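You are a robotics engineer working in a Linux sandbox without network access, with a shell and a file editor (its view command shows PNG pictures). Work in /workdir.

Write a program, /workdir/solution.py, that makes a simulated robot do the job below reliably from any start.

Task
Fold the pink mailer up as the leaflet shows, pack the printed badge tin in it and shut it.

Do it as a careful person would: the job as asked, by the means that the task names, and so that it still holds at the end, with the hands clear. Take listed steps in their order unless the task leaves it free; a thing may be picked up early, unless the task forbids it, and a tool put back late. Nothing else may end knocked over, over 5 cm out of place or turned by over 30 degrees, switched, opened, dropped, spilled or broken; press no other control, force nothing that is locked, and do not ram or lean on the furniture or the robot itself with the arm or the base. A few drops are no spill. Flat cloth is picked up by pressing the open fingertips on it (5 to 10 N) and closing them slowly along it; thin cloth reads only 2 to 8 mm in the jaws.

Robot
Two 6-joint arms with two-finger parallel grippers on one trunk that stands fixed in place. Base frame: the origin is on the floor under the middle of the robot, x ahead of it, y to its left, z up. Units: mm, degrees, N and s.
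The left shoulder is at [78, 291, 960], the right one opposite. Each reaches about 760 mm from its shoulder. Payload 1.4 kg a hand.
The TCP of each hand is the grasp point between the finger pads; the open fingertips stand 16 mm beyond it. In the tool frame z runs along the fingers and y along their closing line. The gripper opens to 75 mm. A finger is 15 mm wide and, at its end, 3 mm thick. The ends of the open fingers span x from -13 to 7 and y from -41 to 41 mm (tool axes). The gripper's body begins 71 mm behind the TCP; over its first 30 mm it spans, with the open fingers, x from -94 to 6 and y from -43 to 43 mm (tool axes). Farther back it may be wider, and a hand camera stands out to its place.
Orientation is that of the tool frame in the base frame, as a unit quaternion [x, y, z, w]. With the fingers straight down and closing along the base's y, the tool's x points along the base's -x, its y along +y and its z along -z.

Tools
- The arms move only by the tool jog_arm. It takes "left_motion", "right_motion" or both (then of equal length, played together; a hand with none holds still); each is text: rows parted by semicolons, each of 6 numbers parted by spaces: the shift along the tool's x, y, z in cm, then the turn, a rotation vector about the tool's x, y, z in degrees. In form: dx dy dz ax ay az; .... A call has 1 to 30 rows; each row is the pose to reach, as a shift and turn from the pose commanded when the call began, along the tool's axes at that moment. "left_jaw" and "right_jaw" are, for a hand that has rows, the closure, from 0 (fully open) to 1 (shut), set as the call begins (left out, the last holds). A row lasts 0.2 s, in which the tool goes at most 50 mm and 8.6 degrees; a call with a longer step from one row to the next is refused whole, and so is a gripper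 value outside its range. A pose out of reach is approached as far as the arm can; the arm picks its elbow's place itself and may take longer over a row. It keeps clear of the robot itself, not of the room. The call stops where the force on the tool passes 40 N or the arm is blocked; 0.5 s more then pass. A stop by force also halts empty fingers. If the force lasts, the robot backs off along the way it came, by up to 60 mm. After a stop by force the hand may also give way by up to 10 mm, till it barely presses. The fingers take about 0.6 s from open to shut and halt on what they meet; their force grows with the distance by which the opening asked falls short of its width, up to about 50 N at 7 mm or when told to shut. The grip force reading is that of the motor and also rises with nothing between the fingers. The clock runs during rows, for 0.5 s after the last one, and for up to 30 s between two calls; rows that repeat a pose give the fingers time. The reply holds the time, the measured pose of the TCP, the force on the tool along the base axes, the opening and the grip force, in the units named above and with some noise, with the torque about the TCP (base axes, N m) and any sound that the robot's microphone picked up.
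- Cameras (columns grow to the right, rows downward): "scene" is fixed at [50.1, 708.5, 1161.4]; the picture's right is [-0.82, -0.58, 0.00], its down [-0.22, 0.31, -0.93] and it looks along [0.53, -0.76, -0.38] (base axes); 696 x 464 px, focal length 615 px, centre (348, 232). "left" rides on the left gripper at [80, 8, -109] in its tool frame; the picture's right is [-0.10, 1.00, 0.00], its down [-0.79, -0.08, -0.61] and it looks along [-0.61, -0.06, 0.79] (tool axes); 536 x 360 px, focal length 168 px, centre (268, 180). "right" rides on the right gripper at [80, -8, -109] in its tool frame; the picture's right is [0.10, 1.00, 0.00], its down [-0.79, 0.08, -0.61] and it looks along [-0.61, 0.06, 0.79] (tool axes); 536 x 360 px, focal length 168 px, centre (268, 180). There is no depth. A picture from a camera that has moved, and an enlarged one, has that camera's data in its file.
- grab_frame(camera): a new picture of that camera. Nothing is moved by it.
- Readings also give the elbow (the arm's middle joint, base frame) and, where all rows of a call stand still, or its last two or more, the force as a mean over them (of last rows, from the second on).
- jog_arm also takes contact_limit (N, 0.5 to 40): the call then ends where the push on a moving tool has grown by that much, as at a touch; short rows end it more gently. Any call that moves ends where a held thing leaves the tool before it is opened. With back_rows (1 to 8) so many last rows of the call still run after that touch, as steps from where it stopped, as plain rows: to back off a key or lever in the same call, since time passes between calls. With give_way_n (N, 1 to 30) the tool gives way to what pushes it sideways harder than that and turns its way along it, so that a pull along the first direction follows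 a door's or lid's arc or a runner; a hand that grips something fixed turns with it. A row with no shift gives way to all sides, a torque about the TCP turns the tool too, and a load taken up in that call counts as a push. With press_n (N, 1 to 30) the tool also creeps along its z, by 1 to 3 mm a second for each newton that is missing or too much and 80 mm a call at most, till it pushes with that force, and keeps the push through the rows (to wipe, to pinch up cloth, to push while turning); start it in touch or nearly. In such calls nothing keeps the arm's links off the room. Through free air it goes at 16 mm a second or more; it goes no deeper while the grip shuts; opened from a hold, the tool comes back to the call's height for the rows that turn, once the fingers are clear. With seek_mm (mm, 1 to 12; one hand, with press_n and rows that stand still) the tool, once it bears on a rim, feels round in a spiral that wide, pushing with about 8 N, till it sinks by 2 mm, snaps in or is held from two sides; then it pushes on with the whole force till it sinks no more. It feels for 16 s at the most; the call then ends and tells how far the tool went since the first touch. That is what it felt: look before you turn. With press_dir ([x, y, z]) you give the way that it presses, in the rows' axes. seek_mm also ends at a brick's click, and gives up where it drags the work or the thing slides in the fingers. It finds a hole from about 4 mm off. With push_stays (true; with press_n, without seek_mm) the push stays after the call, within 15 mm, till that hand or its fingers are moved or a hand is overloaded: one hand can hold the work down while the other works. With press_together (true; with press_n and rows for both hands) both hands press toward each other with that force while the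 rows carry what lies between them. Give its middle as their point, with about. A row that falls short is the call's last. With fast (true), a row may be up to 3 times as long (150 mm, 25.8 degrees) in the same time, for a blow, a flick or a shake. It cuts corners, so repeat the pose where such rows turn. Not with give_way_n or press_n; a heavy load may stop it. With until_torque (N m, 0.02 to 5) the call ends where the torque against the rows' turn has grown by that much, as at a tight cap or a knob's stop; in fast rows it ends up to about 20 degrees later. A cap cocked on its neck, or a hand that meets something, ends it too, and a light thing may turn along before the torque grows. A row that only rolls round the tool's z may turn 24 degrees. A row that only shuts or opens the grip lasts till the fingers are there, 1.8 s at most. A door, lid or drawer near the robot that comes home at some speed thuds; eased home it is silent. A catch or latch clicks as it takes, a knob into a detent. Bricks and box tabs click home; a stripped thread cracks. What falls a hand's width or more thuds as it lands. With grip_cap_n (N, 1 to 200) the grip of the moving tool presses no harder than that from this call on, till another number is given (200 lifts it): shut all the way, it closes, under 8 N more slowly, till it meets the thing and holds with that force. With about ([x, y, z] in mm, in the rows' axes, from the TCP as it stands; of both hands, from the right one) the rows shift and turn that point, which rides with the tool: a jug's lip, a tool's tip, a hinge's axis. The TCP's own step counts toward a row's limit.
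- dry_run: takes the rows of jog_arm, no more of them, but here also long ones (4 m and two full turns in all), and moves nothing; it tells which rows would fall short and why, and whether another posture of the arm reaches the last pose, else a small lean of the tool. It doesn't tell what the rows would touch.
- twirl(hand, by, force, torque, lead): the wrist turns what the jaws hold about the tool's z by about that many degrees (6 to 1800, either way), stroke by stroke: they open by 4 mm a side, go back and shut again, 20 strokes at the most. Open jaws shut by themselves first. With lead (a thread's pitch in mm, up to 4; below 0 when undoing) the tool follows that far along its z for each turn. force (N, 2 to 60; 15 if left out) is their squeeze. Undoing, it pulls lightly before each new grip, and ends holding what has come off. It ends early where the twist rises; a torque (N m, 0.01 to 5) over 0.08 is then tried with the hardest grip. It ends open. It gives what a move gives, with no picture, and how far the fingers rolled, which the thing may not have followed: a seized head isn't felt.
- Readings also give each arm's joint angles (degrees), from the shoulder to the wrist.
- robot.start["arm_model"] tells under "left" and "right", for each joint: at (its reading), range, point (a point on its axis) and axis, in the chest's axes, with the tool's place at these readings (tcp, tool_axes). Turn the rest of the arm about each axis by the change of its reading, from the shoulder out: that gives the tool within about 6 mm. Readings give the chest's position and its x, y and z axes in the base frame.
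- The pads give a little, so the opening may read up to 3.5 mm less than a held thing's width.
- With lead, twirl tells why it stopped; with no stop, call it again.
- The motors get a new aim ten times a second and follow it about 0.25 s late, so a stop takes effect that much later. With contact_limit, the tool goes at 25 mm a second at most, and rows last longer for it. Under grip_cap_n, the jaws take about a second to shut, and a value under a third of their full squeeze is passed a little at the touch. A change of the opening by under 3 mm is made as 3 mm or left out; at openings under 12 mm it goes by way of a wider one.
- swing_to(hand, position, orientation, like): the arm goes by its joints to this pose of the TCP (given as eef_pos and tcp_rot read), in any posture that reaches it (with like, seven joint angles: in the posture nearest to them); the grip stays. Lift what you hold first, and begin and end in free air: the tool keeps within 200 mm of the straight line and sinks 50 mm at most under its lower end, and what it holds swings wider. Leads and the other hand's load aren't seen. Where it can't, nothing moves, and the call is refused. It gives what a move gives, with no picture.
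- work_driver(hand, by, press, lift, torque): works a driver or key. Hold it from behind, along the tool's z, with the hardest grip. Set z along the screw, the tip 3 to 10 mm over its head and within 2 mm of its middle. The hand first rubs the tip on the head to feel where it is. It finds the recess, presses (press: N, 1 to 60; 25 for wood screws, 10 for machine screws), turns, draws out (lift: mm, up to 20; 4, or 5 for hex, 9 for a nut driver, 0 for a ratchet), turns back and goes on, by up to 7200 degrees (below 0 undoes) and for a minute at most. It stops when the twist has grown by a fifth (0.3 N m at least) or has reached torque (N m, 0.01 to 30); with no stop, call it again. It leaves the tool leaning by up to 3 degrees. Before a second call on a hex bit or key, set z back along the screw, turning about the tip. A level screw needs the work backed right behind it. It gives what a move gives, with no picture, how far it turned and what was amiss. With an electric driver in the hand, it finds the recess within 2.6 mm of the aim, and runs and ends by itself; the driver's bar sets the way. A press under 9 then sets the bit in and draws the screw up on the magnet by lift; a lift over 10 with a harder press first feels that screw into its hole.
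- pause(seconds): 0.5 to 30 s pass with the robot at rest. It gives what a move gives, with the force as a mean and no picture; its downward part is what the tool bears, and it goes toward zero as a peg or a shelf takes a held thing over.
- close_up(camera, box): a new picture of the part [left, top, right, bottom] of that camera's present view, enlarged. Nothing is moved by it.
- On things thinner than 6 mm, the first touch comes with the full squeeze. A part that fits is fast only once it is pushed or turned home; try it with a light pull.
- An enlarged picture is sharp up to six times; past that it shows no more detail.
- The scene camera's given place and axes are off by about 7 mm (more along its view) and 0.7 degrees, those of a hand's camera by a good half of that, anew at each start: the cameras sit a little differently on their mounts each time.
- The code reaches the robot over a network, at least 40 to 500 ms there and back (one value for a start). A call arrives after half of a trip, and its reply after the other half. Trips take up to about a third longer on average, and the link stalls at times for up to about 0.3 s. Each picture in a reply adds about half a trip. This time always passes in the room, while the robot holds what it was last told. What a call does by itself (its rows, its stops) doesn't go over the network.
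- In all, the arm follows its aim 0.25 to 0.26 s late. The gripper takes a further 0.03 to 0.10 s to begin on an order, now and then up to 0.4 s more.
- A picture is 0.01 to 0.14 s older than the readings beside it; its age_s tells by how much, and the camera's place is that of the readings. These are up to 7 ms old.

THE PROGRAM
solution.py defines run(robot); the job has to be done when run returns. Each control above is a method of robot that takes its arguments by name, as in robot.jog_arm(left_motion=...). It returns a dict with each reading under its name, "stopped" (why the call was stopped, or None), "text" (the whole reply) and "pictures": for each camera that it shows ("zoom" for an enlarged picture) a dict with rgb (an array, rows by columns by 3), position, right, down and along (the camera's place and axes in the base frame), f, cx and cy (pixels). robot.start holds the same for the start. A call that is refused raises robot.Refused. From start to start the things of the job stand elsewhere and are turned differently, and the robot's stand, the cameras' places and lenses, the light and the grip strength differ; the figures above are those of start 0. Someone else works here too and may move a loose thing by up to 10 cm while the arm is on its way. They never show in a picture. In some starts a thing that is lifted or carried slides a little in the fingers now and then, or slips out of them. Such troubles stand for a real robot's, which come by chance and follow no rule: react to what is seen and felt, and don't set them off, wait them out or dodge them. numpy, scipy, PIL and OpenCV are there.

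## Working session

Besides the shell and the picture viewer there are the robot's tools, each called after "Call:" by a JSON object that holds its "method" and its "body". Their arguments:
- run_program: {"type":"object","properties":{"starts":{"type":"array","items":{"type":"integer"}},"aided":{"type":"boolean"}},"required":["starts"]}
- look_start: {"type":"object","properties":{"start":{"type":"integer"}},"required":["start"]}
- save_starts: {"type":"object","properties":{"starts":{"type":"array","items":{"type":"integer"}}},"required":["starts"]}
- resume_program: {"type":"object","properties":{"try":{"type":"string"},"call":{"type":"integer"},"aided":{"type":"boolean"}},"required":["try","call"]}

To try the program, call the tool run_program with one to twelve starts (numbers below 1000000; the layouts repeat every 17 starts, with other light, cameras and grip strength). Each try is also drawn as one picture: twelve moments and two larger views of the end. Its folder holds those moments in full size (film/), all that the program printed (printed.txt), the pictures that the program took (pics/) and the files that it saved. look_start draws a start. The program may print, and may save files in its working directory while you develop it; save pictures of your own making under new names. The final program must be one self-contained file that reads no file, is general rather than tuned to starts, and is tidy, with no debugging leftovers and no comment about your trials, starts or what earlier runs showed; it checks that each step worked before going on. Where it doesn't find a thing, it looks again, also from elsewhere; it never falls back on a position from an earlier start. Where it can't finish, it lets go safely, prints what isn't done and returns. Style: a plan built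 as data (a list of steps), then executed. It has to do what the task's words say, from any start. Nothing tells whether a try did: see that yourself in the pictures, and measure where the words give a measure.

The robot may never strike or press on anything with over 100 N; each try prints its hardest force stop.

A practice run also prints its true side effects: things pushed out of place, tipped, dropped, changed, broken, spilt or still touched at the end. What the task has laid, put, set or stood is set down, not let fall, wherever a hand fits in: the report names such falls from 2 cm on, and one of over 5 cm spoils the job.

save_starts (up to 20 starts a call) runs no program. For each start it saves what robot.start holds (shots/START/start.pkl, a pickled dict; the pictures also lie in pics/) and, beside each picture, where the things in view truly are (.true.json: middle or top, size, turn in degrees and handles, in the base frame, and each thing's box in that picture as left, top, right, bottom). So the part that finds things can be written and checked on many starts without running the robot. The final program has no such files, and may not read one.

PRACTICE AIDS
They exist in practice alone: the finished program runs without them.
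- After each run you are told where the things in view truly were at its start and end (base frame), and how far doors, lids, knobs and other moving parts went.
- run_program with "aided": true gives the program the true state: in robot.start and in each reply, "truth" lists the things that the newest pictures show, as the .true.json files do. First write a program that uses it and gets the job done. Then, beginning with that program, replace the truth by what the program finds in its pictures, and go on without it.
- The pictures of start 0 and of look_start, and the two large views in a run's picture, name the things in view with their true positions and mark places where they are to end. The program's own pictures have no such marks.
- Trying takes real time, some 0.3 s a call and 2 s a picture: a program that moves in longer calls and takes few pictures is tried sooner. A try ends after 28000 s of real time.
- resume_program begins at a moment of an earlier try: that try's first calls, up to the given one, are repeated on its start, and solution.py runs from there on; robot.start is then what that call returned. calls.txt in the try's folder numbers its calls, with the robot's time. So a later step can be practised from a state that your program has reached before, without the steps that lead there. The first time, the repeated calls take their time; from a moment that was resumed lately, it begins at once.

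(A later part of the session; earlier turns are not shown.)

Call:
{"method": "run_program", "body": {"starts": [18,19,20,23,25,26,28,31,32,33,21,24], "aided": true}}

```text
start 18: the program ran to its end; ended at 1451 s after 625 calls; force stops 0; side effects: none; picture: runs/065_start18/film.png
truly, at the start (base frame, mm): pink mailer middle [372.0, 339.0, 741.0], turned -60.0 degrees; printed badge tin middle [361.0, -11.0, 752.0], turned -26.0 degrees; pink mailer inside top [375.0, 341.0, 743.0], turned -60.0 degrees; pink mailer right front ear middle [359.0, 199.0, 741.0], turned to -0.0 degrees (shut 90.0, open 0.0); pink mailer front wall middle [300.0, 298.0, 741.0], turned to 0.0 degrees (shut 90.0, open 0.0); pink mailer left front ear middle [243.0, 397.0, 741.0], turned to -0.0 degrees (shut 90.0, open 0.0); pink mailer left outer wall middle [311.0, 443.0, 741.0], turned to -0.0 degrees (shut 90.0, open 0.0); pink mailer right inner wall middle [462.0, 184.0, 741.0], turned to 0.0 degrees (shut 90.0, open 0.0); pink mailer right wall top middle [447.0, 210.0, 741.0], turned to 0.0 degrees (shut 90.0, open 0.0); pink mailer left wall top middle [296.0, 469.0, 741.0], turned to 0.0 degrees (shut 90.0, open 0.0); pink mailer right outer wall middle [432.0, 236.0, 741.0], turned to -0.0 degrees (shut 90.0, open 0.0); pink mailer left inner wall middle [282.0, 494.0, 741.0], turned to 0.0 degrees (shut 90.0, open 0.0); pink mailer back wall middle [444.0, 381.0, 741.0], turned to -0.0 degrees (shut 90.0, open 0.0); pink mailer left back ear middle [385.0, 479.0, 741.0], turned to 0.0 degrees (shut 90.0, open 0.0); pink mailer right back ear middle [500.0, 281.0, 741.0], turned to 0.0 degrees (shut 90.0, open 0.0); pink mailer lid middle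 [514.0, 422.0, 741.0], turned to -0.0 degrees (shut 90.0, open 0.0)
truly, at the end (base frame, mm): pink mailer middle [394.0, 10.0, 741.0], turned -93.0 degrees; pink mailer left wall top middle [399.0, 100.0, 794.0], turned to 91.0 degrees (shut 90.0, open 0.0); pink mailer right wall top middle [388.0, -80.0, 795.0], turned to 89.3 degrees (shut 90.0, open 0.0); pink mailer left outer wall middle [399.0, 104.0, 768.0], turned to 89.5 degrees (shut 90.0, open 0.0); pink mailer right outer wall middle [388.0, -83.0, 768.0], turned to 89.5 degrees (shut 90.0, open 0.0); pink mailer right lid wing middle [389.0, -72.0, 773.0], turned to 88.8 degrees (shut 90.0, open 0.0); pink mailer left inner wall middle [399.0, 97.0, 768.0], turned to 88.2 degrees (shut 90.0, open 0.0); pink mailer right inner wall middle [388.0, -76.0, 769.0], turned to 90.0 degrees (shut 90.0, open 0.0); pink mailer lid middle [394.0, 10.0, 792.0], turned to 91.2 degrees (shut 90.0, open 0.0); pink mailer front wall middle [337.0, 14.0, 768.0], turned to 89.3 degrees (shut 90.0, open 0.0); mailer leaflet middle [721.0, 181.0, 873.0], turned -94.0 degrees
truly, parts that move: pink mailer right front ear turns from 90 (shut) to 0 (open) degrees: -0 at the start, -35 to 172 on the way, 89.5 at the end; pink mailer front wall turns from 90 (shut) to 0 (open) degrees: 0 at the start, 0 to 148.8 on the way, 89.3 at the end; pink mailer left front ear turns from 90 (shut) to 0 (open) degrees: -0 at the start, -35.9 to 172 on the way, 89.5 at the end; pink mailer left outer wall turns from 90 (shut) to 0 (open) degrees: -0 at the start, -0 to 89.9 on the way, 89.5 at the end; pink mailer right inner wall turns from 90 (shut) to 0 (open) degrees: 0 at the start, 0 to 111 on the way, 90 at the end; pink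 mailer right wall top turns from 90 (shut) to 0 (open) degrees: 0 at the start, -0.3 to 98 on the way, 89.3 at the end; pink mailer left wall top turns from 90 (shut) to 0 (open) degrees: 0 at the start, 0 to 98.3 on the way, 91 at the end; pink mailer right outer wall turns from 90 (shut) to 0 (open) degrees: -0 at the start, -0 to 90 on the way, 89.5 at the end

start 19: the program ran to its end; ended at 1203 s after 568 calls; force stops 1, the hardest at 40 N; side effects: none; picture: runs/065_start19/film.png
truly, at the start (base frame, mm): pink mailer middle [308.0, 65.0, 741.0], turned 16.0 degrees; printed badge tin middle [326.0, -163.0, 752.0], turned 158.0 degrees; pink mailer inside top [306.0, 69.0, 743.0], turned 16.0 degrees; pink mailer back wall middle [285.0, 145.0, 741.0], turned to -0.0 degrees (shut 90.0, open 0.0); pink mailer lid middle [262.0, 223.0, 741.0], turned to -0.0 degrees (shut 90.0, open 0.0); pink mailer right back ear middle [395.0, 176.0, 741.0], turned to 0.0 degrees (shut 90.0, open 0.0); pink mailer right lid wing middle [359.0, 252.0, 741.0], turned to 0.0 degrees (shut 90.0, open 0.0); pink mailer left back ear middle [175.0, 112.0, 741.0], turned to 0.0 degrees (shut 90.0, open 0.0); pink mailer left lid wing middle [164.0, 196.0, 741.0], turned to 0.0 degrees (shut 90.0, open 0.0); pink mailer right outer wall middle [423.0, 99.0, 741.0], turned to -0.0 degrees (shut 90.0, open 0.0); pink mailer tuck flap middle [240.0, 298.0, 741.0], turned to -0.0 degrees (shut 90.0, open 0.0); pink mailer left front ear middle [220.0, -45.0, 741.0], turned to -0.0 degrees (shut 90.0, open 0.0); pink mailer front wall middle [331.0, -14.0, 741.0], turned to 0.0 degrees (shut 90.0, open 0.0); pink mailer left outer wall middle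 [192.0, 32.0, 741.0], turned to -0.0 degrees (shut 90.0, open 0.0); pink mailer right wall top middle [452.0, 107.0, 741.0], turned to 0.0 degrees (shut 90.0, open 0.0); pink mailer left wall top middle [164.0, 24.0, 741.0], turned to -0.0 degrees (shut 90.0, open 0.0)
truly, at the end (base frame, mm): pink mailer middle [391.0, 40.0, 741.0], turned -85.0 degrees; printed badge tin middle [392.0, 42.0, 755.0], turned 95.0 degrees; pink mailer inside top [395.0, 41.0, 743.0], turned -85.0 degrees; pink mailer right wall top middle [399.0, -50.0, 794.0], turned to 91.0 degrees (shut 90.0, open 0.0); pink mailer right outer wall middle [399.0, -53.0, 768.0], turned to 89.5 degrees (shut 90.0, open 0.0); pink mailer front wall middle [335.0, 35.0, 768.0], turned to 90.2 degrees (shut 90.0, open 0.0); pink mailer right lid wing middle [458.0, -55.0, 851.0], turned to 0.7 degrees (shut 90.0, open 0.0); pink mailer left lid wing middle [425.0, 134.0, 851.0], turned to 64.2 degrees (shut 90.0, open 0.0); pink mailer lid middle [450.0, 45.0, 849.0], turned to -1.5 degrees (shut 90.0, open 0.0); pink mailer back wall middle [448.0, 45.0, 768.0], turned to 89.6 degrees (shut 90.0, open 0.0); pink mailer left wall top middle [383.0, 130.0, 794.0], turned to 91.2 degrees (shut 90.0, open 0.0); pink mailer tuck flap middle [455.0, 46.0, 927.0], turned to -6.4 degrees (shut 90.0, open 0.0); pink mailer left outer wall middle [383.0, 134.0, 768.0], turned to 89.5 degrees (shut 90.0, open 0.0); pink mailer left inner wall middle [384.0, 126.0, 768.0], turned to 88.0 degrees (shut 90.0, open 0.0); pink mailer left front ear middle [352.0, 127.0, 767.0], turned to 89.5 degrees (shut 90.0, open 0.0); mailer leaflet middle [706.0, 65.0, 873.0], turned -89.0 degrees
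truly, parts that move: pink mailer back wall turns from 90 (shut) to 0 (open) degrees: -0 at the start, -0 to 149.1 on the way, 89.6 at the end; pink mailer lid turns from 90 (shut) to 0 (open) degrees: -0 at the start, -4.5 to 7.3 on the way, -1.5 at the end; pink mailer right back ear turns from 90 (shut) to 0 (open) degrees: 0 at the start, -29.4 to 171.9 on the way, 89.5 at the end; pink mailer right lid wing turns from 90 (shut) to 0 (open) degrees: 0 at the start, -2.3 to 0.8 on the way, 0.7 at the end; pink mailer left back ear turns from 90 (shut) to 0 (open) degrees: 0 at the start, -29.9 to 171.9 on the way, 89.5 at the end; pink mailer left lid wing turns from 90 (shut) to 0 (open) degrees: 0 at the start, 0 to 121.2 on the way, 64.2 at the end; pink mailer right outer wall turns from 90 (shut) to 0 (open) degrees: -0 at the start, -0 to 89.8 on the way, 89.5 at the end; pink mailer tuck flap turns from 90 (shut) to 0 (open) degrees: -0 at the start, -19.2 to -0 on the way, -6.4 at the end
GAVE UP 24 bend the left wing it doesn't stay as it should

start 20: the program ran to its end; ended at 1714 s after 664 calls; force stops 0; side effects: none; picture: runs/065_start20/film.png
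truly, at the start (base frame, mm): pink mailer middle [467.0, 47.0, 741.0], turned 45.0 degrees; printed badge tin middle [502.0, -166.0, 752.0], turned 76.0 degrees; pink mailer inside top [464.0, 49.0, 743.0], turned 45.0 degrees; pink mailer lid middle [351.0, 163.0, 741.0], turned to -0.0 degrees (shut 90.0, open 0.0); pink mailer tuck flap middle [296.0, 218.0, 741.0], turned to -0.0 degrees (shut 90.0, open 0.0); pink mailer right lid wing middle [422.0, 235.0, 741.0], turned to 0.0 degrees (shut 90.0, open 0.0); pink mailer back wall middle [408.0, 106.0, 741.0], turned to -0.0 degrees (shut 90.0, open 0.0); pink mailer left lid wing middle [278.0, 93.0, 741.0], turned to 0.0 degrees (shut 90.0, open 0.0); pink mailer right back ear middle [491.0, 185.0, 741.0], turned to 0.0 degrees (shut 90.0, open 0.0); pink mailer left back ear middle [328.0, 24.0, 741.0], turned to 0.0 degrees (shut 90.0, open 0.0); pink mailer left inner wall middle [340.0, -80.0, 741.0], turned to 0.0 degrees (shut 90.0, open 0.0); pink mailer left wall top middle [360.0, -59.0, 741.0], turned to 0.0 degrees (shut 90.0, open 0.0); pink mailer right outer wall middle [552.0, 131.0, 741.0], turned to -0.0 degrees (shut 90.0, open 0.0); pink mailer left outer wall middle [382.0, -38.0, 741.0], turned to -0.0 degrees (shut 90.0, open 0.0); pink mailer left front ear middle [443.0, -92.0, 741.0], turned to -0.0 degrees (shut 90.0, open 0.0); pink mailer right wall top middle [573.0, 152.0, 741.0], turned to 0.0 degrees (shut 90.0, open 0.0)
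truly, at the end (base frame, mm): pink mailer middle [391.0, 3.0, 741.0], turned -93.0 degrees; pink mailer left wall top middle [396.0, 93.0, 794.0], turned to 91.2 degrees (shut 90.0, open 0.0); pink mailer right wall top middle [385.0, -87.0, 795.0], turned to 90.3 degrees (shut 90.0, open 0.0); pink mailer left outer wall middle [396.0, 96.0, 768.0], turned to 89.5 degrees (shut 90.0, open 0.0); pink mailer right outer wall middle [385.0, -91.0, 768.0], turned to 89.5 degrees (shut 90.0, open 0.0); pink mailer left inner wall middle [396.0, 89.0, 768.0], turned to 88.0 degrees (shut 90.0, open 0.0); pink mailer right lid wing middle [386.0, -78.0, 773.0], turned to 92.7 degrees (shut 90.0, open 0.0); pink mailer lid middle [391.0, 3.0, 792.0], turned to 91.3 degrees (shut 90.0, open 0.0); pink mailer front wall middle [334.0, 6.0, 768.0], turned to 89.4 degrees (shut 90.0, open 0.0); pink mailer back wall middle [447.0, -1.0, 768.0], turned to 91.1 degrees (shut 90.0, open 0.0)
truly, parts that move: pink mailer lid turns from 90 (shut) to 0 (open) degrees: -0 at the start, -6.2 to 91.4 on the way, 91.3 at the end; pink mailer tuck flap turns from 90 (shut) to 0 (open) degrees: -0 at the start, -19.2 to 140.1 on the way, 88.2 at the end; pink mailer right lid wing turns from 90 (shut) to 0 (open) degrees: 0 at the start, -1.4 to 165.2 on the way, 92.7 at the end; pink mailer back wall turns from 90 (shut) to 0 (open) degrees: -0 at the start, -0 to 148 on the way, 91.1 at the end; pink mailer left lid wing turns from 90 (shut) to 0 (open) degrees: 0 at the start, -0.1 to 165.5 on the way, 89.3 at the end; pink mailer right back ear turns from 90 (shut) to 0 (open) degrees: 0 at the start, -28.9 to 171.1 on the way, 89.5 at the end; pink mailer left back ear turns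 from 90 (shut) to 0 (open) degrees: 0 at the start, -29.6 to 170.9 on the way, 89.5 at the end; pink mailer left inner wall turns from 90 (shut) to 0 (open) degrees: 0 at the start, 0 to 105.5 on the way, 88 at the end

start 23: the program ran to its end; ended at 1439 s after 663 calls; force stops 0; side effects: none; picture: runs/065_start23/film.png
truly, at the start (base frame, mm): pink mailer middle [455.0, 126.0, 741.0], turned -94.0 degrees; printed badge tin middle [486.0, -176.0, 752.0], turned 115.0 degrees; pink mailer inside top [459.0, 126.0, 743.0], turned -94.0 degrees; pink mailer front wall middle [372.0, 131.0, 741.0], turned to 0.0 degrees (shut 90.0, open 0.0); pink mailer left front ear middle [381.0, 245.0, 741.0], turned to -0.0 degrees (shut 90.0, open 0.0); pink mailer left outer wall middle [462.0, 246.0, 741.0], turned to -0.0 degrees (shut 90.0, open 0.0); pink mailer left wall top middle [464.0, 276.0, 741.0], turned to 0.0 degrees (shut 90.0, open 0.0); pink mailer right front ear middle [366.0, 17.0, 741.0], turned to -0.0 degrees (shut 90.0, open 0.0); pink mailer left inner wall middle [466.0, 305.0, 741.0], turned to 0.0 degrees (shut 90.0, open 0.0); pink mailer back wall middle [538.0, 121.0, 741.0], turned to -0.0 degrees (shut 90.0, open 0.0); pink mailer right outer wall middle [447.0, 6.0, 741.0], turned to -0.0 degrees (shut 90.0, open 0.0); pink mailer left back ear middle [544.0, 235.0, 741.0], turned to 0.0 degrees (shut 90.0, open 0.0); pink mailer right wall top middle [445.0, -24.0, 741.0], turned to 0.0 degrees (shut 90.0, open 0.0); pink mailer right back ear middle [529.0, 6.0, 741.0], turned to 0.0 degrees (shut 90.0, open 0.0); pink mailer right inner wall middle [444.0, -53.0, 741.0], turned to 0.0 degrees (shut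 90.0, open 0.0); pink mailer lid middle [619.0, 116.0, 741.0], turned to -0.0 degrees (shut 90.0, open 0.0)
truly, at the end (base frame, mm): pink mailer middle [383.0, 8.0, 741.0], turned -94.0 degrees; pink mailer right wall top middle [377.0, -82.0, 794.0], turned to 90.6 degrees (shut 90.0, open 0.0); pink mailer left wall top middle [390.0, 98.0, 794.0], turned to 91.1 degrees (shut 90.0, open 0.0); pink mailer right outer wall middle [376.0, -85.0, 768.0], turned to 89.5 degrees (shut 90.0, open 0.0); pink mailer left outer wall middle [390.0, 101.0, 768.0], turned to 89.5 degrees (shut 90.0, open 0.0); pink mailer right lid wing middle [377.0, -73.0, 773.0], turned to 91.9 degrees (shut 90.0, open 0.0); pink mailer right inner wall middle [377.0, -78.0, 768.0], turned to 88.6 degrees (shut 90.0, open 0.0); pink mailer left inner wall middle [389.0, 94.0, 768.0], turned to 88.1 degrees (shut 90.0, open 0.0); pink mailer lid middle [384.0, 8.0, 792.0], turned to 91.3 degrees (shut 90.0, open 0.0); pink mailer front wall middle [326.0, 12.0, 768.0], turned to 89.4 degrees (shut 90.0, open 0.0)
truly, parts that move: pink mailer front wall turns from 90 (shut) to 0 (open) degrees: 0 at the start, 0 to 152.8 on the way, 89.4 at the end; pink mailer left front ear turns from 90 (shut) to 0 (open) degrees: -0 at the start, -50.5 to 172 on the way, 89.5 at the end; pink mailer left outer wall turns from 90 (shut) to 0 (open) degrees: -0 at the start, -0 to 90.4 on the way, 89.5 at the end; pink mailer left wall top turns from 90 (shut) to 0 (open) degrees: 0 at the start, 0 to 98.5 on the way, 91.1 at the end; pink mailer right front ear turns from 90 (shut) to 0 (open) degrees: -0 at the start, -50.3 to 172 on the way, 89.5 at the end; pink mailer left inner wall turns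 from 90 (shut) to 0 (open) degrees: 0 at the start, 0 to 111.4 on the way, 88.1 at the end; pink mailer back wall turns from 90 (shut) to 0 (open) degrees: -0 at the start, -0 to 148.3 on the way, 91.1 at the end; pink mailer right outer wall turns from 90 (shut) to 0 (open) degrees: -0 at the start, -0 to 90.5 on the way, 89.5 at the end

start 25: the program ran to its end; ended at 1445 s after 635 calls; force stops 0; side effects: none; picture: runs/065_start25/film.png
truly, at the start (base frame, mm): pink mailer middle [373.0, 115.0, 741.0], turned -54.0 degrees; printed badge tin middle [403.0, -208.0, 752.0], turned 65.0 degrees; pink mailer inside top [376.0, 118.0, 743.0], turned -54.0 degrees; pink mailer right front ear middle [375.0, -25.0, 741.0], turned to -0.0 degrees (shut 90.0, open 0.0); pink mailer left front ear middle [239.0, 159.0, 741.0], turned to -0.0 degrees (shut 90.0, open 0.0); pink mailer left outer wall middle [302.0, 212.0, 741.0], turned to -0.0 degrees (shut 90.0, open 0.0); pink mailer front wall middle [306.0, 66.0, 741.0], turned to 0.0 degrees (shut 90.0, open 0.0); pink mailer left wall top middle [284.0, 236.0, 741.0], turned to 0.0 degrees (shut 90.0, open 0.0); pink mailer right wall top middle [462.0, -6.0, 741.0], turned to 0.0 degrees (shut 90.0, open 0.0); pink mailer right inner wall middle [479.0, -29.0, 741.0], turned to 0.0 degrees (shut 90.0, open 0.0); pink mailer left inner wall middle [267.0, 260.0, 741.0], turned to 0.0 degrees (shut 90.0, open 0.0); pink mailer right outer wall middle [444.0, 18.0, 741.0], turned to -0.0 degrees (shut 90.0, open 0.0); pink mailer left back ear middle [371.0, 256.0, 741.0], turned to 0.0 degrees (shut 90.0, open 0.0); pink mailer back wall middle [440.0, 164.0, 741.0], turned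 to -0.0 degrees (shut 90.0, open 0.0); pink mailer left lid wing middle [447.0, 295.0, 741.0], turned to 0.0 degrees (shut 90.0, open 0.0); pink mailer lid middle [506.0, 213.0, 741.0], turned to -0.0 degrees (shut 90.0, open 0.0)
truly, at the end (base frame, mm): pink mailer right wall top middle [371.0, -87.0, 794.0], turned to 91.0 degrees (shut 90.0, open 0.0); pink mailer left wall top middle [388.0, 93.0, 794.0], turned to 90.9 degrees (shut 90.0, open 0.0); pink mailer right outer wall middle [370.0, -90.0, 768.0], turned to 89.5 degrees (shut 90.0, open 0.0); pink mailer left outer wall middle [388.0, 96.0, 768.0], turned to 89.5 degrees (shut 90.0, open 0.0); pink mailer right inner wall middle [371.0, -83.0, 768.0], turned to 88.2 degrees (shut 90.0, open 0.0); pink mailer right lid wing middle [372.0, -76.0, 773.0], turned to 97.4 degrees (shut 90.0, open 0.0); pink mailer left inner wall middle [388.0, 89.0, 768.0], turned to 88.3 degrees (shut 90.0, open 0.0); pink mailer lid middle [380.0, 3.0, 792.0], turned to 91.5 degrees (shut 90.0, open 0.0); pink mailer front wall middle [323.0, 8.0, 768.0], turned to 89.4 degrees (shut 90.0, open 0.0); pink mailer tuck flap middle [326.0, 8.0, 767.0], turned to 88.0 degrees (shut 90.0, open 0.0); mailer leaflet middle [727.0, 187.0, 873.0], turned -84.0 degrees
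truly, parts that move: pink mailer right front ear turns from 90 (shut) to 0 (open) degrees: -0 at the start, -51.8 to 172 on the way, 89.5 at the end; pink mailer left front ear turns from 90 (shut) to 0 (open) degrees: -0 at the start, -52.2 to 172 on the way, 89.5 at the end; pink mailer left outer wall turns from 90 (shut) to 0 (open) degrees: -0 at the start, -0 to 89.8 on the way, 89.5 at the end; pink mailer front wall turns from 90 (shut) to 0 (open) degrees: 0 at the start, 0 to 153.3 on the way, 89.4 at the end; pink mailer left wall top turns from 90 (shut) to 0 (open) degrees: 0 at the start, 0 to 98.7 on the way, 90.9 at the end; pink mailer right wall top turns from 90 (shut) to 0 (open) degrees: 0 at the start, -0.3 to 98.7 on the way, 91 at the end; pink mailer right inner wall turns from 90 (shut) to 0 (open) degrees: 0 at the start, 0 to 106.7 on the way, 88.2 at the end; pink mailer left inner wall turns from 90 (shut) to 0 (open) degrees: 0 at the start, 0 to 105.7 on the way, 88.3 at the end

start 26: the program ran to its end; ended at 1623 s after 680 calls; force stops 0; side effects: none; picture: runs/065_start26/film.png
truly, at the start (base frame, mm): pink mailer middle [459.0, 217.0, 741.0], turned -99.0 degrees; printed badge tin middle [510.0, -36.0, 752.0], turned -32.0 degrees; pink mailer inside top [463.0, 217.0, 743.0], turned -99.0 degrees; pink mailer front wall middle [378.0, 231.0, 741.0], turned to 0.0 degrees (shut 90.0, open 0.0); pink mailer left front ear middle [397.0, 344.0, 741.0], turned to -0.0 degrees (shut 90.0, open 0.0); pink mailer right front ear middle [360.0, 117.0, 741.0], turned to -0.0 degrees (shut 90.0, open 0.0); pink mailer left outer wall middle [479.0, 336.0, 741.0], turned to -0.0 degrees (shut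 90.0, open 0.0); pink mailer right outer wall middle [440.0, 99.0, 741.0], turned to -0.0 degrees (shut 90.0, open 0.0); pink mailer left wall top middle [483.0, 365.0, 741.0], turned to 0.0 degrees (shut 90.0, open 0.0); pink mailer right wall top middle [435.0, 69.0, 741.0], turned to 0.0 degrees (shut 90.0, open 0.0); pink mailer left inner wall middle [488.0, 394.0, 741.0], turned to 0.0 degrees (shut 90.0, open 0.0); pink mailer back wall middle [542.0, 204.0, 741.0], turned to -0.0 degrees (shut 90.0, open 0.0); pink mailer right inner wall middle [431.0, 40.0, 741.0], turned to 0.0 degrees (shut 90.0, open 0.0); pink mailer left back ear middle [558.0, 317.0, 741.0], turned to 0.0 degrees (shut 90.0, open 0.0); pink mailer right back ear middle [522.0, 91.0, 741.0], turned to 0.0 degrees (shut 90.0, open 0.0); pink mailer lid middle [622.0, 191.0, 741.0], turned to -0.0 degrees (shut 90.0, open 0.0)
truly, at the end (base frame, mm): pink mailer left wall top middle [372.0, 107.0, 794.0], turned to 90.9 degrees (shut 90.0, open 0.0); pink mailer right wall top middle [400.0, -71.0, 794.0], turned to 90.6 degrees (shut 90.0, open 0.0); pink mailer left outer wall middle [371.0, 110.0, 768.0], turned to 89.5 degrees (shut 90.0, open 0.0); pink mailer right outer wall middle [400.0, -75.0, 768.0], turned to 89.5 degrees (shut 90.0, open 0.0); pink mailer left inner wall middle [372.0, 103.0, 768.0], turned to 88.3 degrees (shut 90.0, open 0.0); pink mailer right lid wing middle [399.0, -64.0, 773.0], turned to 88.8 degrees (shut 90.0, open 0.0); pink mailer right inner wall middle [399.0, -68.0, 768.0], turned to 88.6 degrees (shut 90.0, open 0.0); pink mailer lid middle [387.0, 18.0, 792.0], turned to 91.5 degrees (shut 90.0, open 0.0); pink mailer front wall middle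 [330.0, 9.0, 768.0], turned to 89.4 degrees (shut 90.0, open 0.0); pink mailer back wall middle [441.0, 26.0, 768.0], turned to 90.9 degrees (shut 90.0, open 0.0)
truly, parts that move: pink mailer front wall turns from 90 (shut) to 0 (open) degrees: 0 at the start, 0 to 152.7 on the way, 89.4 at the end; pink mailer left front ear turns from 90 (shut) to 0 (open) degrees: -0 at the start, -50.6 to 172 on the way, 89.5 at the end; pink mailer right front ear turns from 90 (shut) to 0 (open) degrees: -0 at the start, -50.1 to 172 on the way, 89.5 at the end; pink mailer left outer wall turns from 90 (shut) to 0 (open) degrees: -0 at the start, -8.1 to 90.2 on the way, 89.5 at the end; pink mailer right outer wall turns from 90 (shut) to 0 (open) degrees: -0 at the start, -0.7 to 90.2 on the way, 89.5 at the end; pink mailer left wall top turns from 90 (shut) to 0 (open) degrees: 0 at the start, 0 to 98.7 on the way, 90.9 at the end; pink mailer right wall top turns from 90 (shut) to 0 (open) degrees: 0 at the start, -0.3 to 98.4 on the way, 90.6 at the end; pink mailer left inner wall turns from 90 (shut) to 0 (open) degrees: 0 at the start, 0 to 108.5 on the way, 88.3 at the end

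start 28: the program ran to its end; ended at 1759 s after 739 calls; force stops 1, the hardest at 40 N; side effects: none; picture: runs/065_start28/film.png
truly, at the start (base frame, mm): pink mailer middle [480.0, 286.0, 741.0], turned 61.0 degrees; printed badge tin middle [523.0, -117.0, 752.0], turned -58.0 degrees; pink mailer inside top [477.0, 288.0, 743.0], turned 61.0 degrees; pink mailer left lid wing middle [286.0, 278.0, 741.0], turned to 0.0 degrees (shut 90.0, open 0.0); pink mailer left back ear middle [353.0, 225.0, 741.0], turned to 0.0 degrees (shut 90.0, open 0.0); pink mailer lid middle [336.0, 366.0, 741.0], turned to -0.0 degrees (shut 90.0, open 0.0); pink mailer tuck flap middle [268.0, 403.0, 741.0], turned to -0.0 degrees (shut 90.0, open 0.0); pink mailer back wall middle [407.0, 326.0, 741.0], turned to -0.0 degrees (shut 90.0, open 0.0); pink mailer left outer wall middle [422.0, 181.0, 741.0], turned to -0.0 degrees (shut 90.0, open 0.0); pink mailer left wall top middle [408.0, 155.0, 741.0], turned to 0.0 degrees (shut 90.0, open 0.0); pink mailer left inner wall middle [394.0, 129.0, 741.0], turned to 0.0 degrees (shut 90.0, open 0.0); pink mailer right lid wing middle [384.0, 455.0, 741.0], turned to 0.0 degrees (shut 90.0, open 0.0); pink mailer right back ear middle [464.0, 426.0, 741.0], turned to 0.0 degrees (shut 90.0, open 0.0); pink mailer left front ear middle [496.0, 146.0, 741.0], turned to -0.0 degrees (shut 90.0, open 0.0); pink mailer front wall middle [553.0, 246.0, 741.0], turned to 0.0 degrees (shut 90.0, open 0.0); pink mailer right outer wall middle [538.0, 391.0, 741.0], turned to -0.0 degrees (shut 90.0, open 0.0)
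truly, at the end (base frame, mm): pink mailer right wall top middle [382.0, -83.0, 794.0], turned to 91.0 degrees (shut 90.0, open 0.0); pink mailer left wall top middle [392.0, 97.0, 794.0], turned to 90.9 degrees (shut 90.0, open 0.0); pink mailer right outer wall middle [382.0, -87.0, 768.0], turned to 89.5 degrees (shut 90.0, open 0.0); pink mailer left outer wall middle [392.0, 100.0, 768.0], turned to 89.5 degrees (shut 90.0, open 0.0); pink mailer right lid wing middle [383.0, -74.0, 773.0], turned to 92.8 degrees (shut 90.0, open 0.0); pink mailer right inner wall middle [382.0, -80.0, 768.0], turned to 88.2 degrees (shut 90.0, open 0.0); pink mailer left inner wall middle [391.0, 93.0, 768.0], turned to 88.4 degrees (shut 90.0, open 0.0); pink mailer lid middle [387.0, 7.0, 792.0], turned to 91.3 degrees (shut 90.0, open 0.0); pink mailer front wall middle [330.0, 10.0, 768.0], turned to 89.3 degrees (shut 90.0, open 0.0)
truly, parts that move: pink mailer left lid wing turns from 90 (shut) to 0 (open) degrees: 0 at the start, 0 to 165.3 on the way, 88.8 at the end; pink mailer left back ear turns from 90 (shut) to 0 (open) degrees: 0 at the start, -33.7 to 170.2 on the way, 89.5 at the end; pink mailer lid turns from 90 (shut) to 0 (open) degrees: -0 at the start, -6.1 to 91.3 on the way, 91.3 at the end; pink mailer tuck flap turns from 90 (shut) to 0 (open) degrees: -0 at the start, -17.5 to 140.1 on the way, 88.2 at the end; pink mailer back wall turns from 90 (shut) to 0 (open) degrees: -0 at the start, -0 to 149.3 on the way, 91.2 at the end; pink mailer left outer wall turns from 90 (shut) to 0 (open) degrees: -0 at the start, -9.2 to 89.8 on the way, 89.5 at the end; pink mailer left wall top turns from 90 (shut) to 0 (open) degrees: 0 at the start, 0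 to 98.4 on the way, 90.9 at the end; pink mailer left inner wall turns from 90 (shut) to 0 (open) degrees: 0 at the start, 0 to 107.8 on the way, 88.4 at the end

start 31: the program ran to its end; ended at 1327 s after 620 calls; force stops 0; side effects: none; picture: runs/065_start31/film.png
truly, at the start (base frame, mm): pink mailer middle [470.0, 161.0, 741.0], turned -76.0 degrees; printed badge tin middle [520.0, -170.0, 752.0], turned 20.0 degrees; pink mailer inside top [474.0, 162.0, 743.0], turned -76.0 degrees; pink mailer left front ear middle [363.0, 252.0, 741.0], turned to -0.0 degrees (shut 90.0, open 0.0); pink mailer front wall middle [390.0, 141.0, 741.0], turned to 0.0 degrees (shut 90.0, open 0.0); pink mailer left outer wall middle [441.0, 277.0, 741.0], turned to -0.0 degrees (shut 90.0, open 0.0); pink mailer left wall top middle [434.0, 306.0, 741.0], turned to 0.0 degrees (shut 90.0, open 0.0); pink mailer left inner wall middle [427.0, 334.0, 741.0], turned to 0.0 degrees (shut 90.0, open 0.0); pink mailer right front ear middle [418.0, 30.0, 741.0], turned to -0.0 degrees (shut 90.0, open 0.0); pink mailer left back ear middle [522.0, 292.0, 741.0], turned to 0.0 degrees (shut 90.0, open 0.0); pink mailer back wall middle [551.0, 181.0, 741.0], turned to -0.0 degrees (shut 90.0, open 0.0); pink mailer right outer wall middle [499.0, 44.0, 741.0], turned to -0.0 degrees (shut 90.0, open 0.0); pink mailer right wall top middle [506.0, 15.0, 741.0], turned to 0.0 degrees (shut 90.0, open 0.0); pink mailer right back ear middle [577.0, 69.0, 741.0], turned to 0.0 degrees (shut 90.0, open 0.0); pink mailer right inner wall middle [513.0, -13.0, 741.0], turned to 0.0 degrees (shut 90.0, open 0.0); pink mailer left lid wing middle [606.0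, 299.0, 741.0], turned to 0.0 degrees (shut 90.0, open 0.0)
truly, at the end (base frame, mm): pink mailer middle [380.0, 0.0, 741.0], turned -94.0 degrees; pink mailer right wall top middle [374.0, -90.0, 795.0], turned to 90.1 degrees (shut 90.0, open 0.0); pink mailer left wall top middle [386.0, 90.0, 794.0], turned to 91.4 degrees (shut 90.0, open 0.0); pink mailer right outer wall middle [374.0, -93.0, 768.0], turned to 89.5 degrees (shut 90.0, open 0.0); pink mailer left outer wall middle [386.0, 94.0, 768.0], turned to 89.5 degrees (shut 90.0, open 0.0); pink mailer right lid wing middle [375.0, -81.0, 773.0], turned to 90.8 degrees (shut 90.0, open 0.0); pink mailer right inner wall middle [374.0, -86.0, 768.0], turned to 89.1 degrees (shut 90.0, open 0.0); pink mailer left inner wall middle [386.0, 86.0, 768.0], turned to 87.9 degrees (shut 90.0, open 0.0); pink mailer lid middle [381.0, 0.0, 792.0], turned to 91.3 degrees (shut 90.0, open 0.0); pink mailer front wall middle [323.0, 4.0, 768.0], turned to 89.3 degrees (shut 90.0, open 0.0)
truly, parts that move: pink mailer left front ear turns from 90 (shut) to 0 (open) degrees: -0 at the start, -43.6 to 172 on the way, 89.5 at the end; pink mailer front wall turns from 90 (shut) to 0 (open) degrees: 0 at the start, 0 to 151 on the way, 89.3 at the end; pink mailer left outer wall turns from 90 (shut) to 0 (open) degrees: -0 at the start, -10.4 to 89.8 on the way, 89.5 at the end; pink mailer left wall top turns from 90 (shut) to 0 (open) degrees: 0 at the start, 0 to 98.4 on the way, 91.4 at the end; pink mailer left inner wall turns from 90 (shut) to 0 (open) degrees: 0 at the start, 0 to 107.2 on the way, 87.9 at the end; pink mailer right front ear turns from 90 (shut) to 0 (open) degrees: -0 at the start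, -43.3 to 172 on the way, 89.5 at the end; pink mailer left back ear turns from 90 (shut) to 0 (open) degrees: 0 at the start, -27.9 to 172 on the way, 89.5 at the end; pink mailer back wall turns from 90 (shut) to 0 (open) degrees: -0 at the start, -0 to 148.3 on the way, 91.1 at the end

start 32: the program ran to its end; ended at 1418 s after 683 calls; force stops 1, the hardest at 40 N; side effects: none; picture: runs/065_start32/film.png
truly, at the start (base frame, mm): pink mailer middle [419.0, 141.0, 741.0], turned -99.0 degrees; printed badge tin middle [426.0, -218.0, 752.0], turned -117.0 degrees; pink mailer inside top [423.0, 141.0, 743.0], turned -99.0 degrees; pink mailer front wall middle [337.0, 154.0, 741.0], turned to 0.0 degrees (shut 90.0, open 0.0); pink mailer left front ear middle [356.0, 267.0, 741.0], turned to -0.0 degrees (shut 90.0, open 0.0); pink mailer left outer wall middle [437.0, 260.0, 741.0], turned to -0.0 degrees (shut 90.0, open 0.0); pink mailer left wall top middle [442.0, 289.0, 741.0], turned to 0.0 degrees (shut 90.0, open 0.0); pink mailer left inner wall middle [447.0, 318.0, 741.0], turned to 0.0 degrees (shut 90.0, open 0.0); pink mailer right front ear middle [320.0, 41.0, 741.0], turned to -0.0 degrees (shut 90.0, open 0.0); pink mailer right inner wall middle [391.0, -36.0, 741.0], turned to 0.0 degrees (shut 90.0, open 0.0); pink mailer back wall middle [501.0, 128.0, 741.0], turned to -0.0 degrees (shut 90.0, open 0.0); pink mailer left back ear middle [517.0, 242.0, 741.0], turned to 0.0 degrees (shut 90.0, open 0.0); pink mailer right wall top middle [395.0, -7.0, 741.0], turned to 0.0 degrees (shut 90.0, open 0.0); pink mailer right outer wall middle [400.0, 23.0, 741.0], turned to -0.0 degrees (shut 90.0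, open 0.0); pink mailer right back ear middle [482.0, 15.0, 741.0], turned to 0.0 degrees (shut 90.0, open 0.0); pink mailer lid middle [581.0, 116.0, 741.0], turned to -0.0 degrees (shut 90.0, open 0.0)
truly, at the end (base frame, mm): pink mailer right wall top middle [377.0, -90.0, 794.0], turned to 90.9 degrees (shut 90.0, open 0.0); pink mailer left wall top middle [388.0, 90.0, 794.0], turned to 91.0 degrees (shut 90.0, open 0.0); pink mailer right outer wall middle [377.0, -94.0, 768.0], turned to 89.5 degrees (shut 90.0, open 0.0); pink mailer left outer wall middle [388.0, 93.0, 768.0], turned to 89.5 degrees (shut 90.0, open 0.0); pink mailer right lid wing middle [378.0, -81.0, 773.0], turned to 92.5 degrees (shut 90.0, open 0.0); pink mailer left inner wall middle [387.0, 86.0, 768.0], turned to 88.2 degrees (shut 90.0, open 0.0); pink mailer lid middle [383.0, 0.0, 792.0], turned to 91.3 degrees (shut 90.0, open 0.0); pink mailer front wall middle [326.0, 3.0, 768.0], turned to 89.3 degrees (shut 90.0, open 0.0); pink mailer back wall middle [438.0, -4.0, 768.0], turned to 91.1 degrees (shut 90.0, open 0.0)
truly, parts that move: pink mailer front wall turns from 90 (shut) to 0 (open) degrees: 0 at the start, 0 to 150.7 on the way, 89.3 at the end; pink mailer left front ear turns from 90 (shut) to 0 (open) degrees: -0 at the start, -42.7 to 172 on the way, 89.5 at the end; pink mailer left outer wall turns from 90 (shut) to 0 (open) degrees: -0 at the start, -0 to 89.9 on the way, 89.5 at the end; pink mailer left wall top turns from 90 (shut) to 0 (open) degrees: 0 at the start, 0 to 98.3 on the way, 91 at the end; pink mailer left inner wall turns from 90 (shut) to 0 (open) degrees: 0 at the start, 0 to 109 on the way, 88.2 at the end; pink mailer right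 front ear turns from 90 (shut) to 0 (open) degrees: -0 at the start, -42.3 to 172 on the way, 89.5 at the end; pink mailer right inner wall turns from 90 (shut) to 0 (open) degrees: 0 at the start, 0 to 110.5 on the way, 88.4 at the end; pink mailer back wall turns from 90 (shut) to 0 (open) degrees: -0 at the start, -0 to 148.2 on the way, 91.1 at the end

start 33: the program ran to its end; ended at 1485 s after 657 calls; force stops 1, the hardest at 40 N; side effects: none; picture: runs/065_start33/film.png
truly, at the start (base frame, mm): pink mailer middle [380.0, 241.0, 741.0], turned -76.0 degrees; printed badge tin middle [387.0, -121.0, 752.0], turned -165.0 degrees; pink mailer inside top [384.0, 242.0, 743.0], turned -76.0 degrees; pink mailer front wall middle [300.0, 221.0, 741.0], turned to 0.0 degrees (shut 90.0, open 0.0); pink mailer left front ear middle [274.0, 333.0, 741.0], turned to -0.0 degrees (shut 90.0, open 0.0); pink mailer left outer wall middle [352.0, 357.0, 741.0], turned to -0.0 degrees (shut 90.0, open 0.0); pink mailer right front ear middle [328.0, 110.0, 741.0], turned to -0.0 degrees (shut 90.0, open 0.0); pink mailer left wall top middle [345.0, 386.0, 741.0], turned to 0.0 degrees (shut 90.0, open 0.0); pink mailer back wall middle [461.0, 261.0, 741.0], turned to -0.0 degrees (shut 90.0, open 0.0); pink mailer right outer wall middle [409.0, 124.0, 741.0], turned to -0.0 degrees (shut 90.0, open 0.0); pink mailer left inner wall middle [338.0, 415.0, 741.0], turned to 0.0 degrees (shut 90.0, open 0.0); pink mailer left back ear middle [432.0, 372.0, 741.0], turned to 0.0 degrees (shut 90.0, open 0.0); pink mailer right wall top middle [416.0, 95.0, 741.0], turned to 0.0 degrees (shut 90.0, open 0.0); pink mailer right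 back ear middle [487.0, 149.0, 741.0], turned to 0.0 degrees (shut 90.0, open 0.0); pink mailer right inner wall middle [423.0, 67.0, 741.0], turned to 0.0 degrees (shut 90.0, open 0.0); pink mailer lid middle [540.0, 280.0, 741.0], turned to -0.0 degrees (shut 90.0, open 0.0)
truly, at the end (base frame, mm): pink mailer right wall top middle [375.0, -87.0, 795.0], turned to 90.3 degrees (shut 90.0, open 0.0); pink mailer left wall top middle [386.0, 93.0, 795.0], turned to 81.0 degrees (shut 90.0, open 0.0); pink mailer right outer wall middle [375.0, -90.0, 768.0], turned to 89.5 degrees (shut 90.0, open 0.0); pink mailer right lid wing middle [375.0, -79.0, 773.0], turned to 90.6 degrees (shut 90.0, open 0.0); pink mailer left outer wall middle [386.0, 96.0, 768.0], turned to 89.5 degrees (shut 90.0, open 0.0); pink mailer right inner wall middle [375.0, -83.0, 768.0], turned to 88.9 degrees (shut 90.0, open 0.0); pink mailer left inner wall middle [385.0, 89.0, 770.0], turned to 98.1 degrees (shut 90.0, open 0.0); pink mailer lid middle [381.0, 3.0, 792.0], turned to 91.2 degrees (shut 90.0, open 0.0); pink mailer front wall middle [324.0, 6.0, 768.0], turned to 89.3 degrees (shut 90.0, open 0.0); mailer leaflet middle [724.0, 71.0, 873.0], turned -97.0 degrees
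truly, parts that move: pink mailer front wall turns from 90 (shut) to 0 (open) degrees: 0 at the start, 0 to 155.7 on the way, 89.3 at the end; pink mailer left front ear turns from 90 (shut) to 0 (open) degrees: -0 at the start, -60.1 to 172 on the way, 89.5 at the end; pink mailer left outer wall turns from 90 (shut) to 0 (open) degrees: -0 at the start, -10.4 to 89.9 on the way, 89.5 at the end; pink mailer right front ear turns from 90 (shut) to 0 (open) degrees: -0 at the start, -60.1 to 172 on the way, 89.5 at the end; pink mailer left wall top turns from 90 (shut) to 0 (open) degrees: 0 at the start, 0 to 98.4 on the way, 81 at the end; pink mailer back wall turns from 90 (shut) to 0 (open) degrees: -0 at the start, -0 to 148.4 on the way, 91.2 at the end; pink mailer right outer wall turns from 90 (shut) to 0 (open) degrees: -0 at the start, -0 to 89.9 on the way, 89.5 at the end; pink mailer left inner wall turns from 90 (shut) to 0 (open) degrees: 0 at the start, 0 to 109.4 on the way, 98.1 at the end

start 21: the program ran to its end; ended at 1564 s after 713 calls; force stops 0; side effects: none; picture: runs/065_start21/film.png
truly, at the start (base frame, mm): pink mailer middle [369.0, 231.0, 741.0], turned 35.0 degrees; printed badge tin middle [361.0, -168.0, 752.0], turned 177.0 degrees; pink mailer inside top [366.0, 234.0, 743.0], turned 35.0 degrees; pink mailer left front ear middle [321.0, 98.0, 741.0], turned to -0.0 degrees (shut 90.0, open 0.0); pink mailer back wall middle [321.0, 299.0, 741.0], turned to -0.0 degrees (shut 90.0, open 0.0); pink mailer left inner wall middle [222.0, 128.0, 741.0], turned to 0.0 degrees (shut 90.0, open 0.0); pink mailer left wall top middle [246.0, 145.0, 741.0], turned to 0.0 degrees (shut 90.0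, open 0.0); pink mailer right back ear middle [416.0, 363.0, 741.0], turned to 0.0 degrees (shut 90.0, open 0.0); pink mailer lid middle [275.0, 366.0, 741.0], turned to -0.0 degrees (shut 90.0, open 0.0); pink mailer left outer wall middle [270.0, 162.0, 741.0], turned to -0.0 degrees (shut 90.0, open 0.0); pink mailer right outer wall middle [467.0, 299.0, 741.0], turned to -0.0 degrees (shut 90.0, open 0.0); pink mailer left back ear middle [228.0, 232.0, 741.0], turned to 0.0 degrees (shut 90.0, open 0.0); pink mailer front wall middle [416.0, 163.0, 741.0], turned to 0.0 degrees (shut 90.0, open 0.0); pink mailer right lid wing middle [357.0, 424.0, 741.0], turned to 0.0 degrees (shut 90.0, open 0.0); pink mailer right wall top middle [492.0, 316.0, 741.0], turned to 0.0 degrees (shut 90.0, open 0.0); pink mailer left lid wing middle [191.0, 309.0, 741.0], turned to 0.0 degrees (shut 90.0, open 0.0)
truly, at the end (base frame, mm): pink mailer right wall top middle [389.0, -84.0, 794.0], turned to 90.7 degrees (shut 90.0, open 0.0); pink mailer left wall top middle [394.0, 96.0, 794.0], turned to 90.8 degrees (shut 90.0, open 0.0); pink mailer right outer wall middle [389.0, -88.0, 768.0], turned to 89.5 degrees (shut 90.0, open 0.0); pink mailer right lid wing middle [389.0, -76.0, 773.0], turned to 88.8 degrees (shut 90.0, open 0.0); pink mailer left outer wall middle [394.0, 99.0, 768.0], turned to 89.5 degrees (shut 90.0, open 0.0); pink mailer right inner wall middle [389.0, -80.0, 768.0], turned to 88.5 degrees (shut 90.0, open 0.0); pink mailer left inner wall middle [394.0, 92.0, 768.0], turned to 88.4 degrees (shut 90.0, open 0.0); pink mailer lid middle [392.0, 6.0, 792.0], turned to 91.1 degrees (shut 90.0, open 0.0); pink mailer front wall middle [335.0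, 8.0, 768.0], turned to 89.1 degrees (shut 90.0, open 0.0); mailer leaflet middle [658.0, 223.0, 873.0], turned -100.0 degrees
truly, parts that move: pink mailer left front ear turns from 90 (shut) to 0 (open) degrees: -0 at the start, -33.8 to 172 on the way, 89.5 at the end; pink mailer back wall turns from 90 (shut) to 0 (open) degrees: -0 at the start, -0 to 147.5 on the way, 91.3 at the end; pink mailer left inner wall turns from 90 (shut) to 0 (open) degrees: 0 at the start, 0 to 106 on the way, 88.4 at the end; pink mailer left wall top turns from 90 (shut) to 0 (open) degrees: 0 at the start, 0 to 98.6 on the way, 90.8 at the end; pink mailer right back ear turns from 90 (shut) to 0 (open) degrees: 0 at the start, -27.8 to 172 on the way, 89.5 at the end; pink mailer lid turns from 90 (shut) to 0 (open) degrees: -0 at the start, -6.7 to 91.1 on the way, 91.1 at the end; pink mailer left outer wall turns from 90 (shut) to 0 (open) degrees: -0 at the start, -9.5 to 89.8 on the way, 89.5 at the end; pink mailer right outer wall turns from 90 (shut) to 0 (open) degrees: -0 at the start, -0 to 90.2 on the way, 89.5 at the end

start 24: the program ran to its end; ended at 1320 s after 620 calls; force stops 0; side effects: none; picture: runs/065_start24/film.png
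truly, at the start (base frame, mm): pink mailer middle [414.0, 132.0, 741.0], turned -99.0 degrees; printed badge tin middle [447.0, -219.0, 752.0], turned 117.0 degrees; pink mailer inside top [418.0, 131.0, 743.0], turned -99.0 degrees; pink mailer front wall middle [332.0, 144.0, 741.0], turned to 0.0 degrees (shut 90.0, open 0.0); pink mailer left front ear middle [350.0, 257.0, 741.0], turned to -0.0 degrees (shut 90.0, open 0.0); pink mailer right front ear middle [316.0, 31.0, 741.0], turned to -0.0 degrees (shut 90.0, open 0.0); pink mailer left outer wall middle [432.0, 250.0, 741.0], turned to -0.0 degrees (shut 90.0, open 0.0); pink mailer left wall top middle [437.0, 280.0, 741.0], turned to 0.0 degrees (shut 90.0, open 0.0); pink mailer right outer wall middle [396.0, 13.0, 741.0], turned to -0.0 degrees (shut 90.0, open 0.0); pink mailer left inner wall middle [441.0, 309.0, 741.0], turned to 0.0 degrees (shut 90.0, open 0.0); pink mailer back wall middle [496.0, 119.0, 741.0], turned to -0.0 degrees (shut 90.0, open 0.0); pink mailer right wall top middle [391.0, -16.0, 741.0], turned to 0.0 degrees (shut 90.0, open 0.0); pink mailer left back ear middle [512.0, 233.0, 741.0], turned to 0.0 degrees (shut 90.0, open 0.0); pink mailer right inner wall middle [387.0, -45.0, 741.0], turned to 0.0 degrees (shut 90.0, open 0.0); pink mailer right back ear middle [477.0, 6.0, 741.0], turned to 0.0 degrees (shut 90.0, open 0.0); pink mailer lid middle [576.0, 107.0, 741.0], turned to -0.0 degrees (shut 90.0, open 0.0)
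truly, at the end (base frame, mm): pink mailer right wall top middle [396.0, -98.0, 794.0], turned to 91.0 degrees (shut 90.0, open 0.0); pink mailer left wall top middle [411.0, 81.0, 794.0], turned to 91.4 degrees (shut 90.0, open 0.0); pink mailer right outer wall middle [395.0, -102.0, 768.0], turned to 89.5 degrees (shut 90.0, open 0.0); pink mailer left outer wall middle [411.0, 85.0, 768.0], turned to 89.5 degrees (shut 90.0, open 0.0); pink mailer right lid wing middle [397.0, -90.0, 773.0], turned to 90.9 degrees (shut 90.0, open 0.0); pink mailer left inner wall middle [410.0, 78.0, 768.0], turned to 87.8 degrees (shut 90.0, open 0.0); pink mailer lid middle [404.0, -9.0, 792.0], turned to 91.5 degrees (shut 90.0, open 0.0); pink mailer front wall middle [347.0, -4.0, 768.0], turned to 89.4 degrees (shut 90.0, open 0.0); mailer leaflet middle [797.0, 54.0, 873.0], turned -84.0 degrees
truly, parts that move: pink mailer front wall turns from 90 (shut) to 0 (open) degrees: 0 at the start, 0 to 147.6 on the way, 89.4 at the end; pink mailer left front ear turns from 90 (shut) to 0 (open) degrees: -0 at the start, -31.7 to 172 on the way, 89.5 at the end; pink mailer right front ear turns from 90 (shut) to 0 (open) degrees: -0 at the start, -30.2 to 172 on the way, 89.5 at the end; pink mailer left outer wall turns from 90 (shut) to 0 (open) degrees: -0 at the start, -0.1 to 90.5 on the way, 89.5 at the end; pink mailer left wall top turns from 90 (shut) to 0 (open) degrees: 0 at the start, 0 to 99.3 on the way, 91.4 at the end; pink mailer right outer wall turns from 90 (shut) to 0 (open) degrees: -0 at the start, -0 to 90 on the way, 89.5 at the end; pink mailer left inner wall turns from 90 (shut) to 0 (open) degrees: 0 at the start, 0 to 106.5 on the way, 87.8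 at the end; pink mailer back wall turns from 90 (shut) to 0 (open) degrees: -0 at the start, -0 to 147.7 on the way, 90.9 at the end
```

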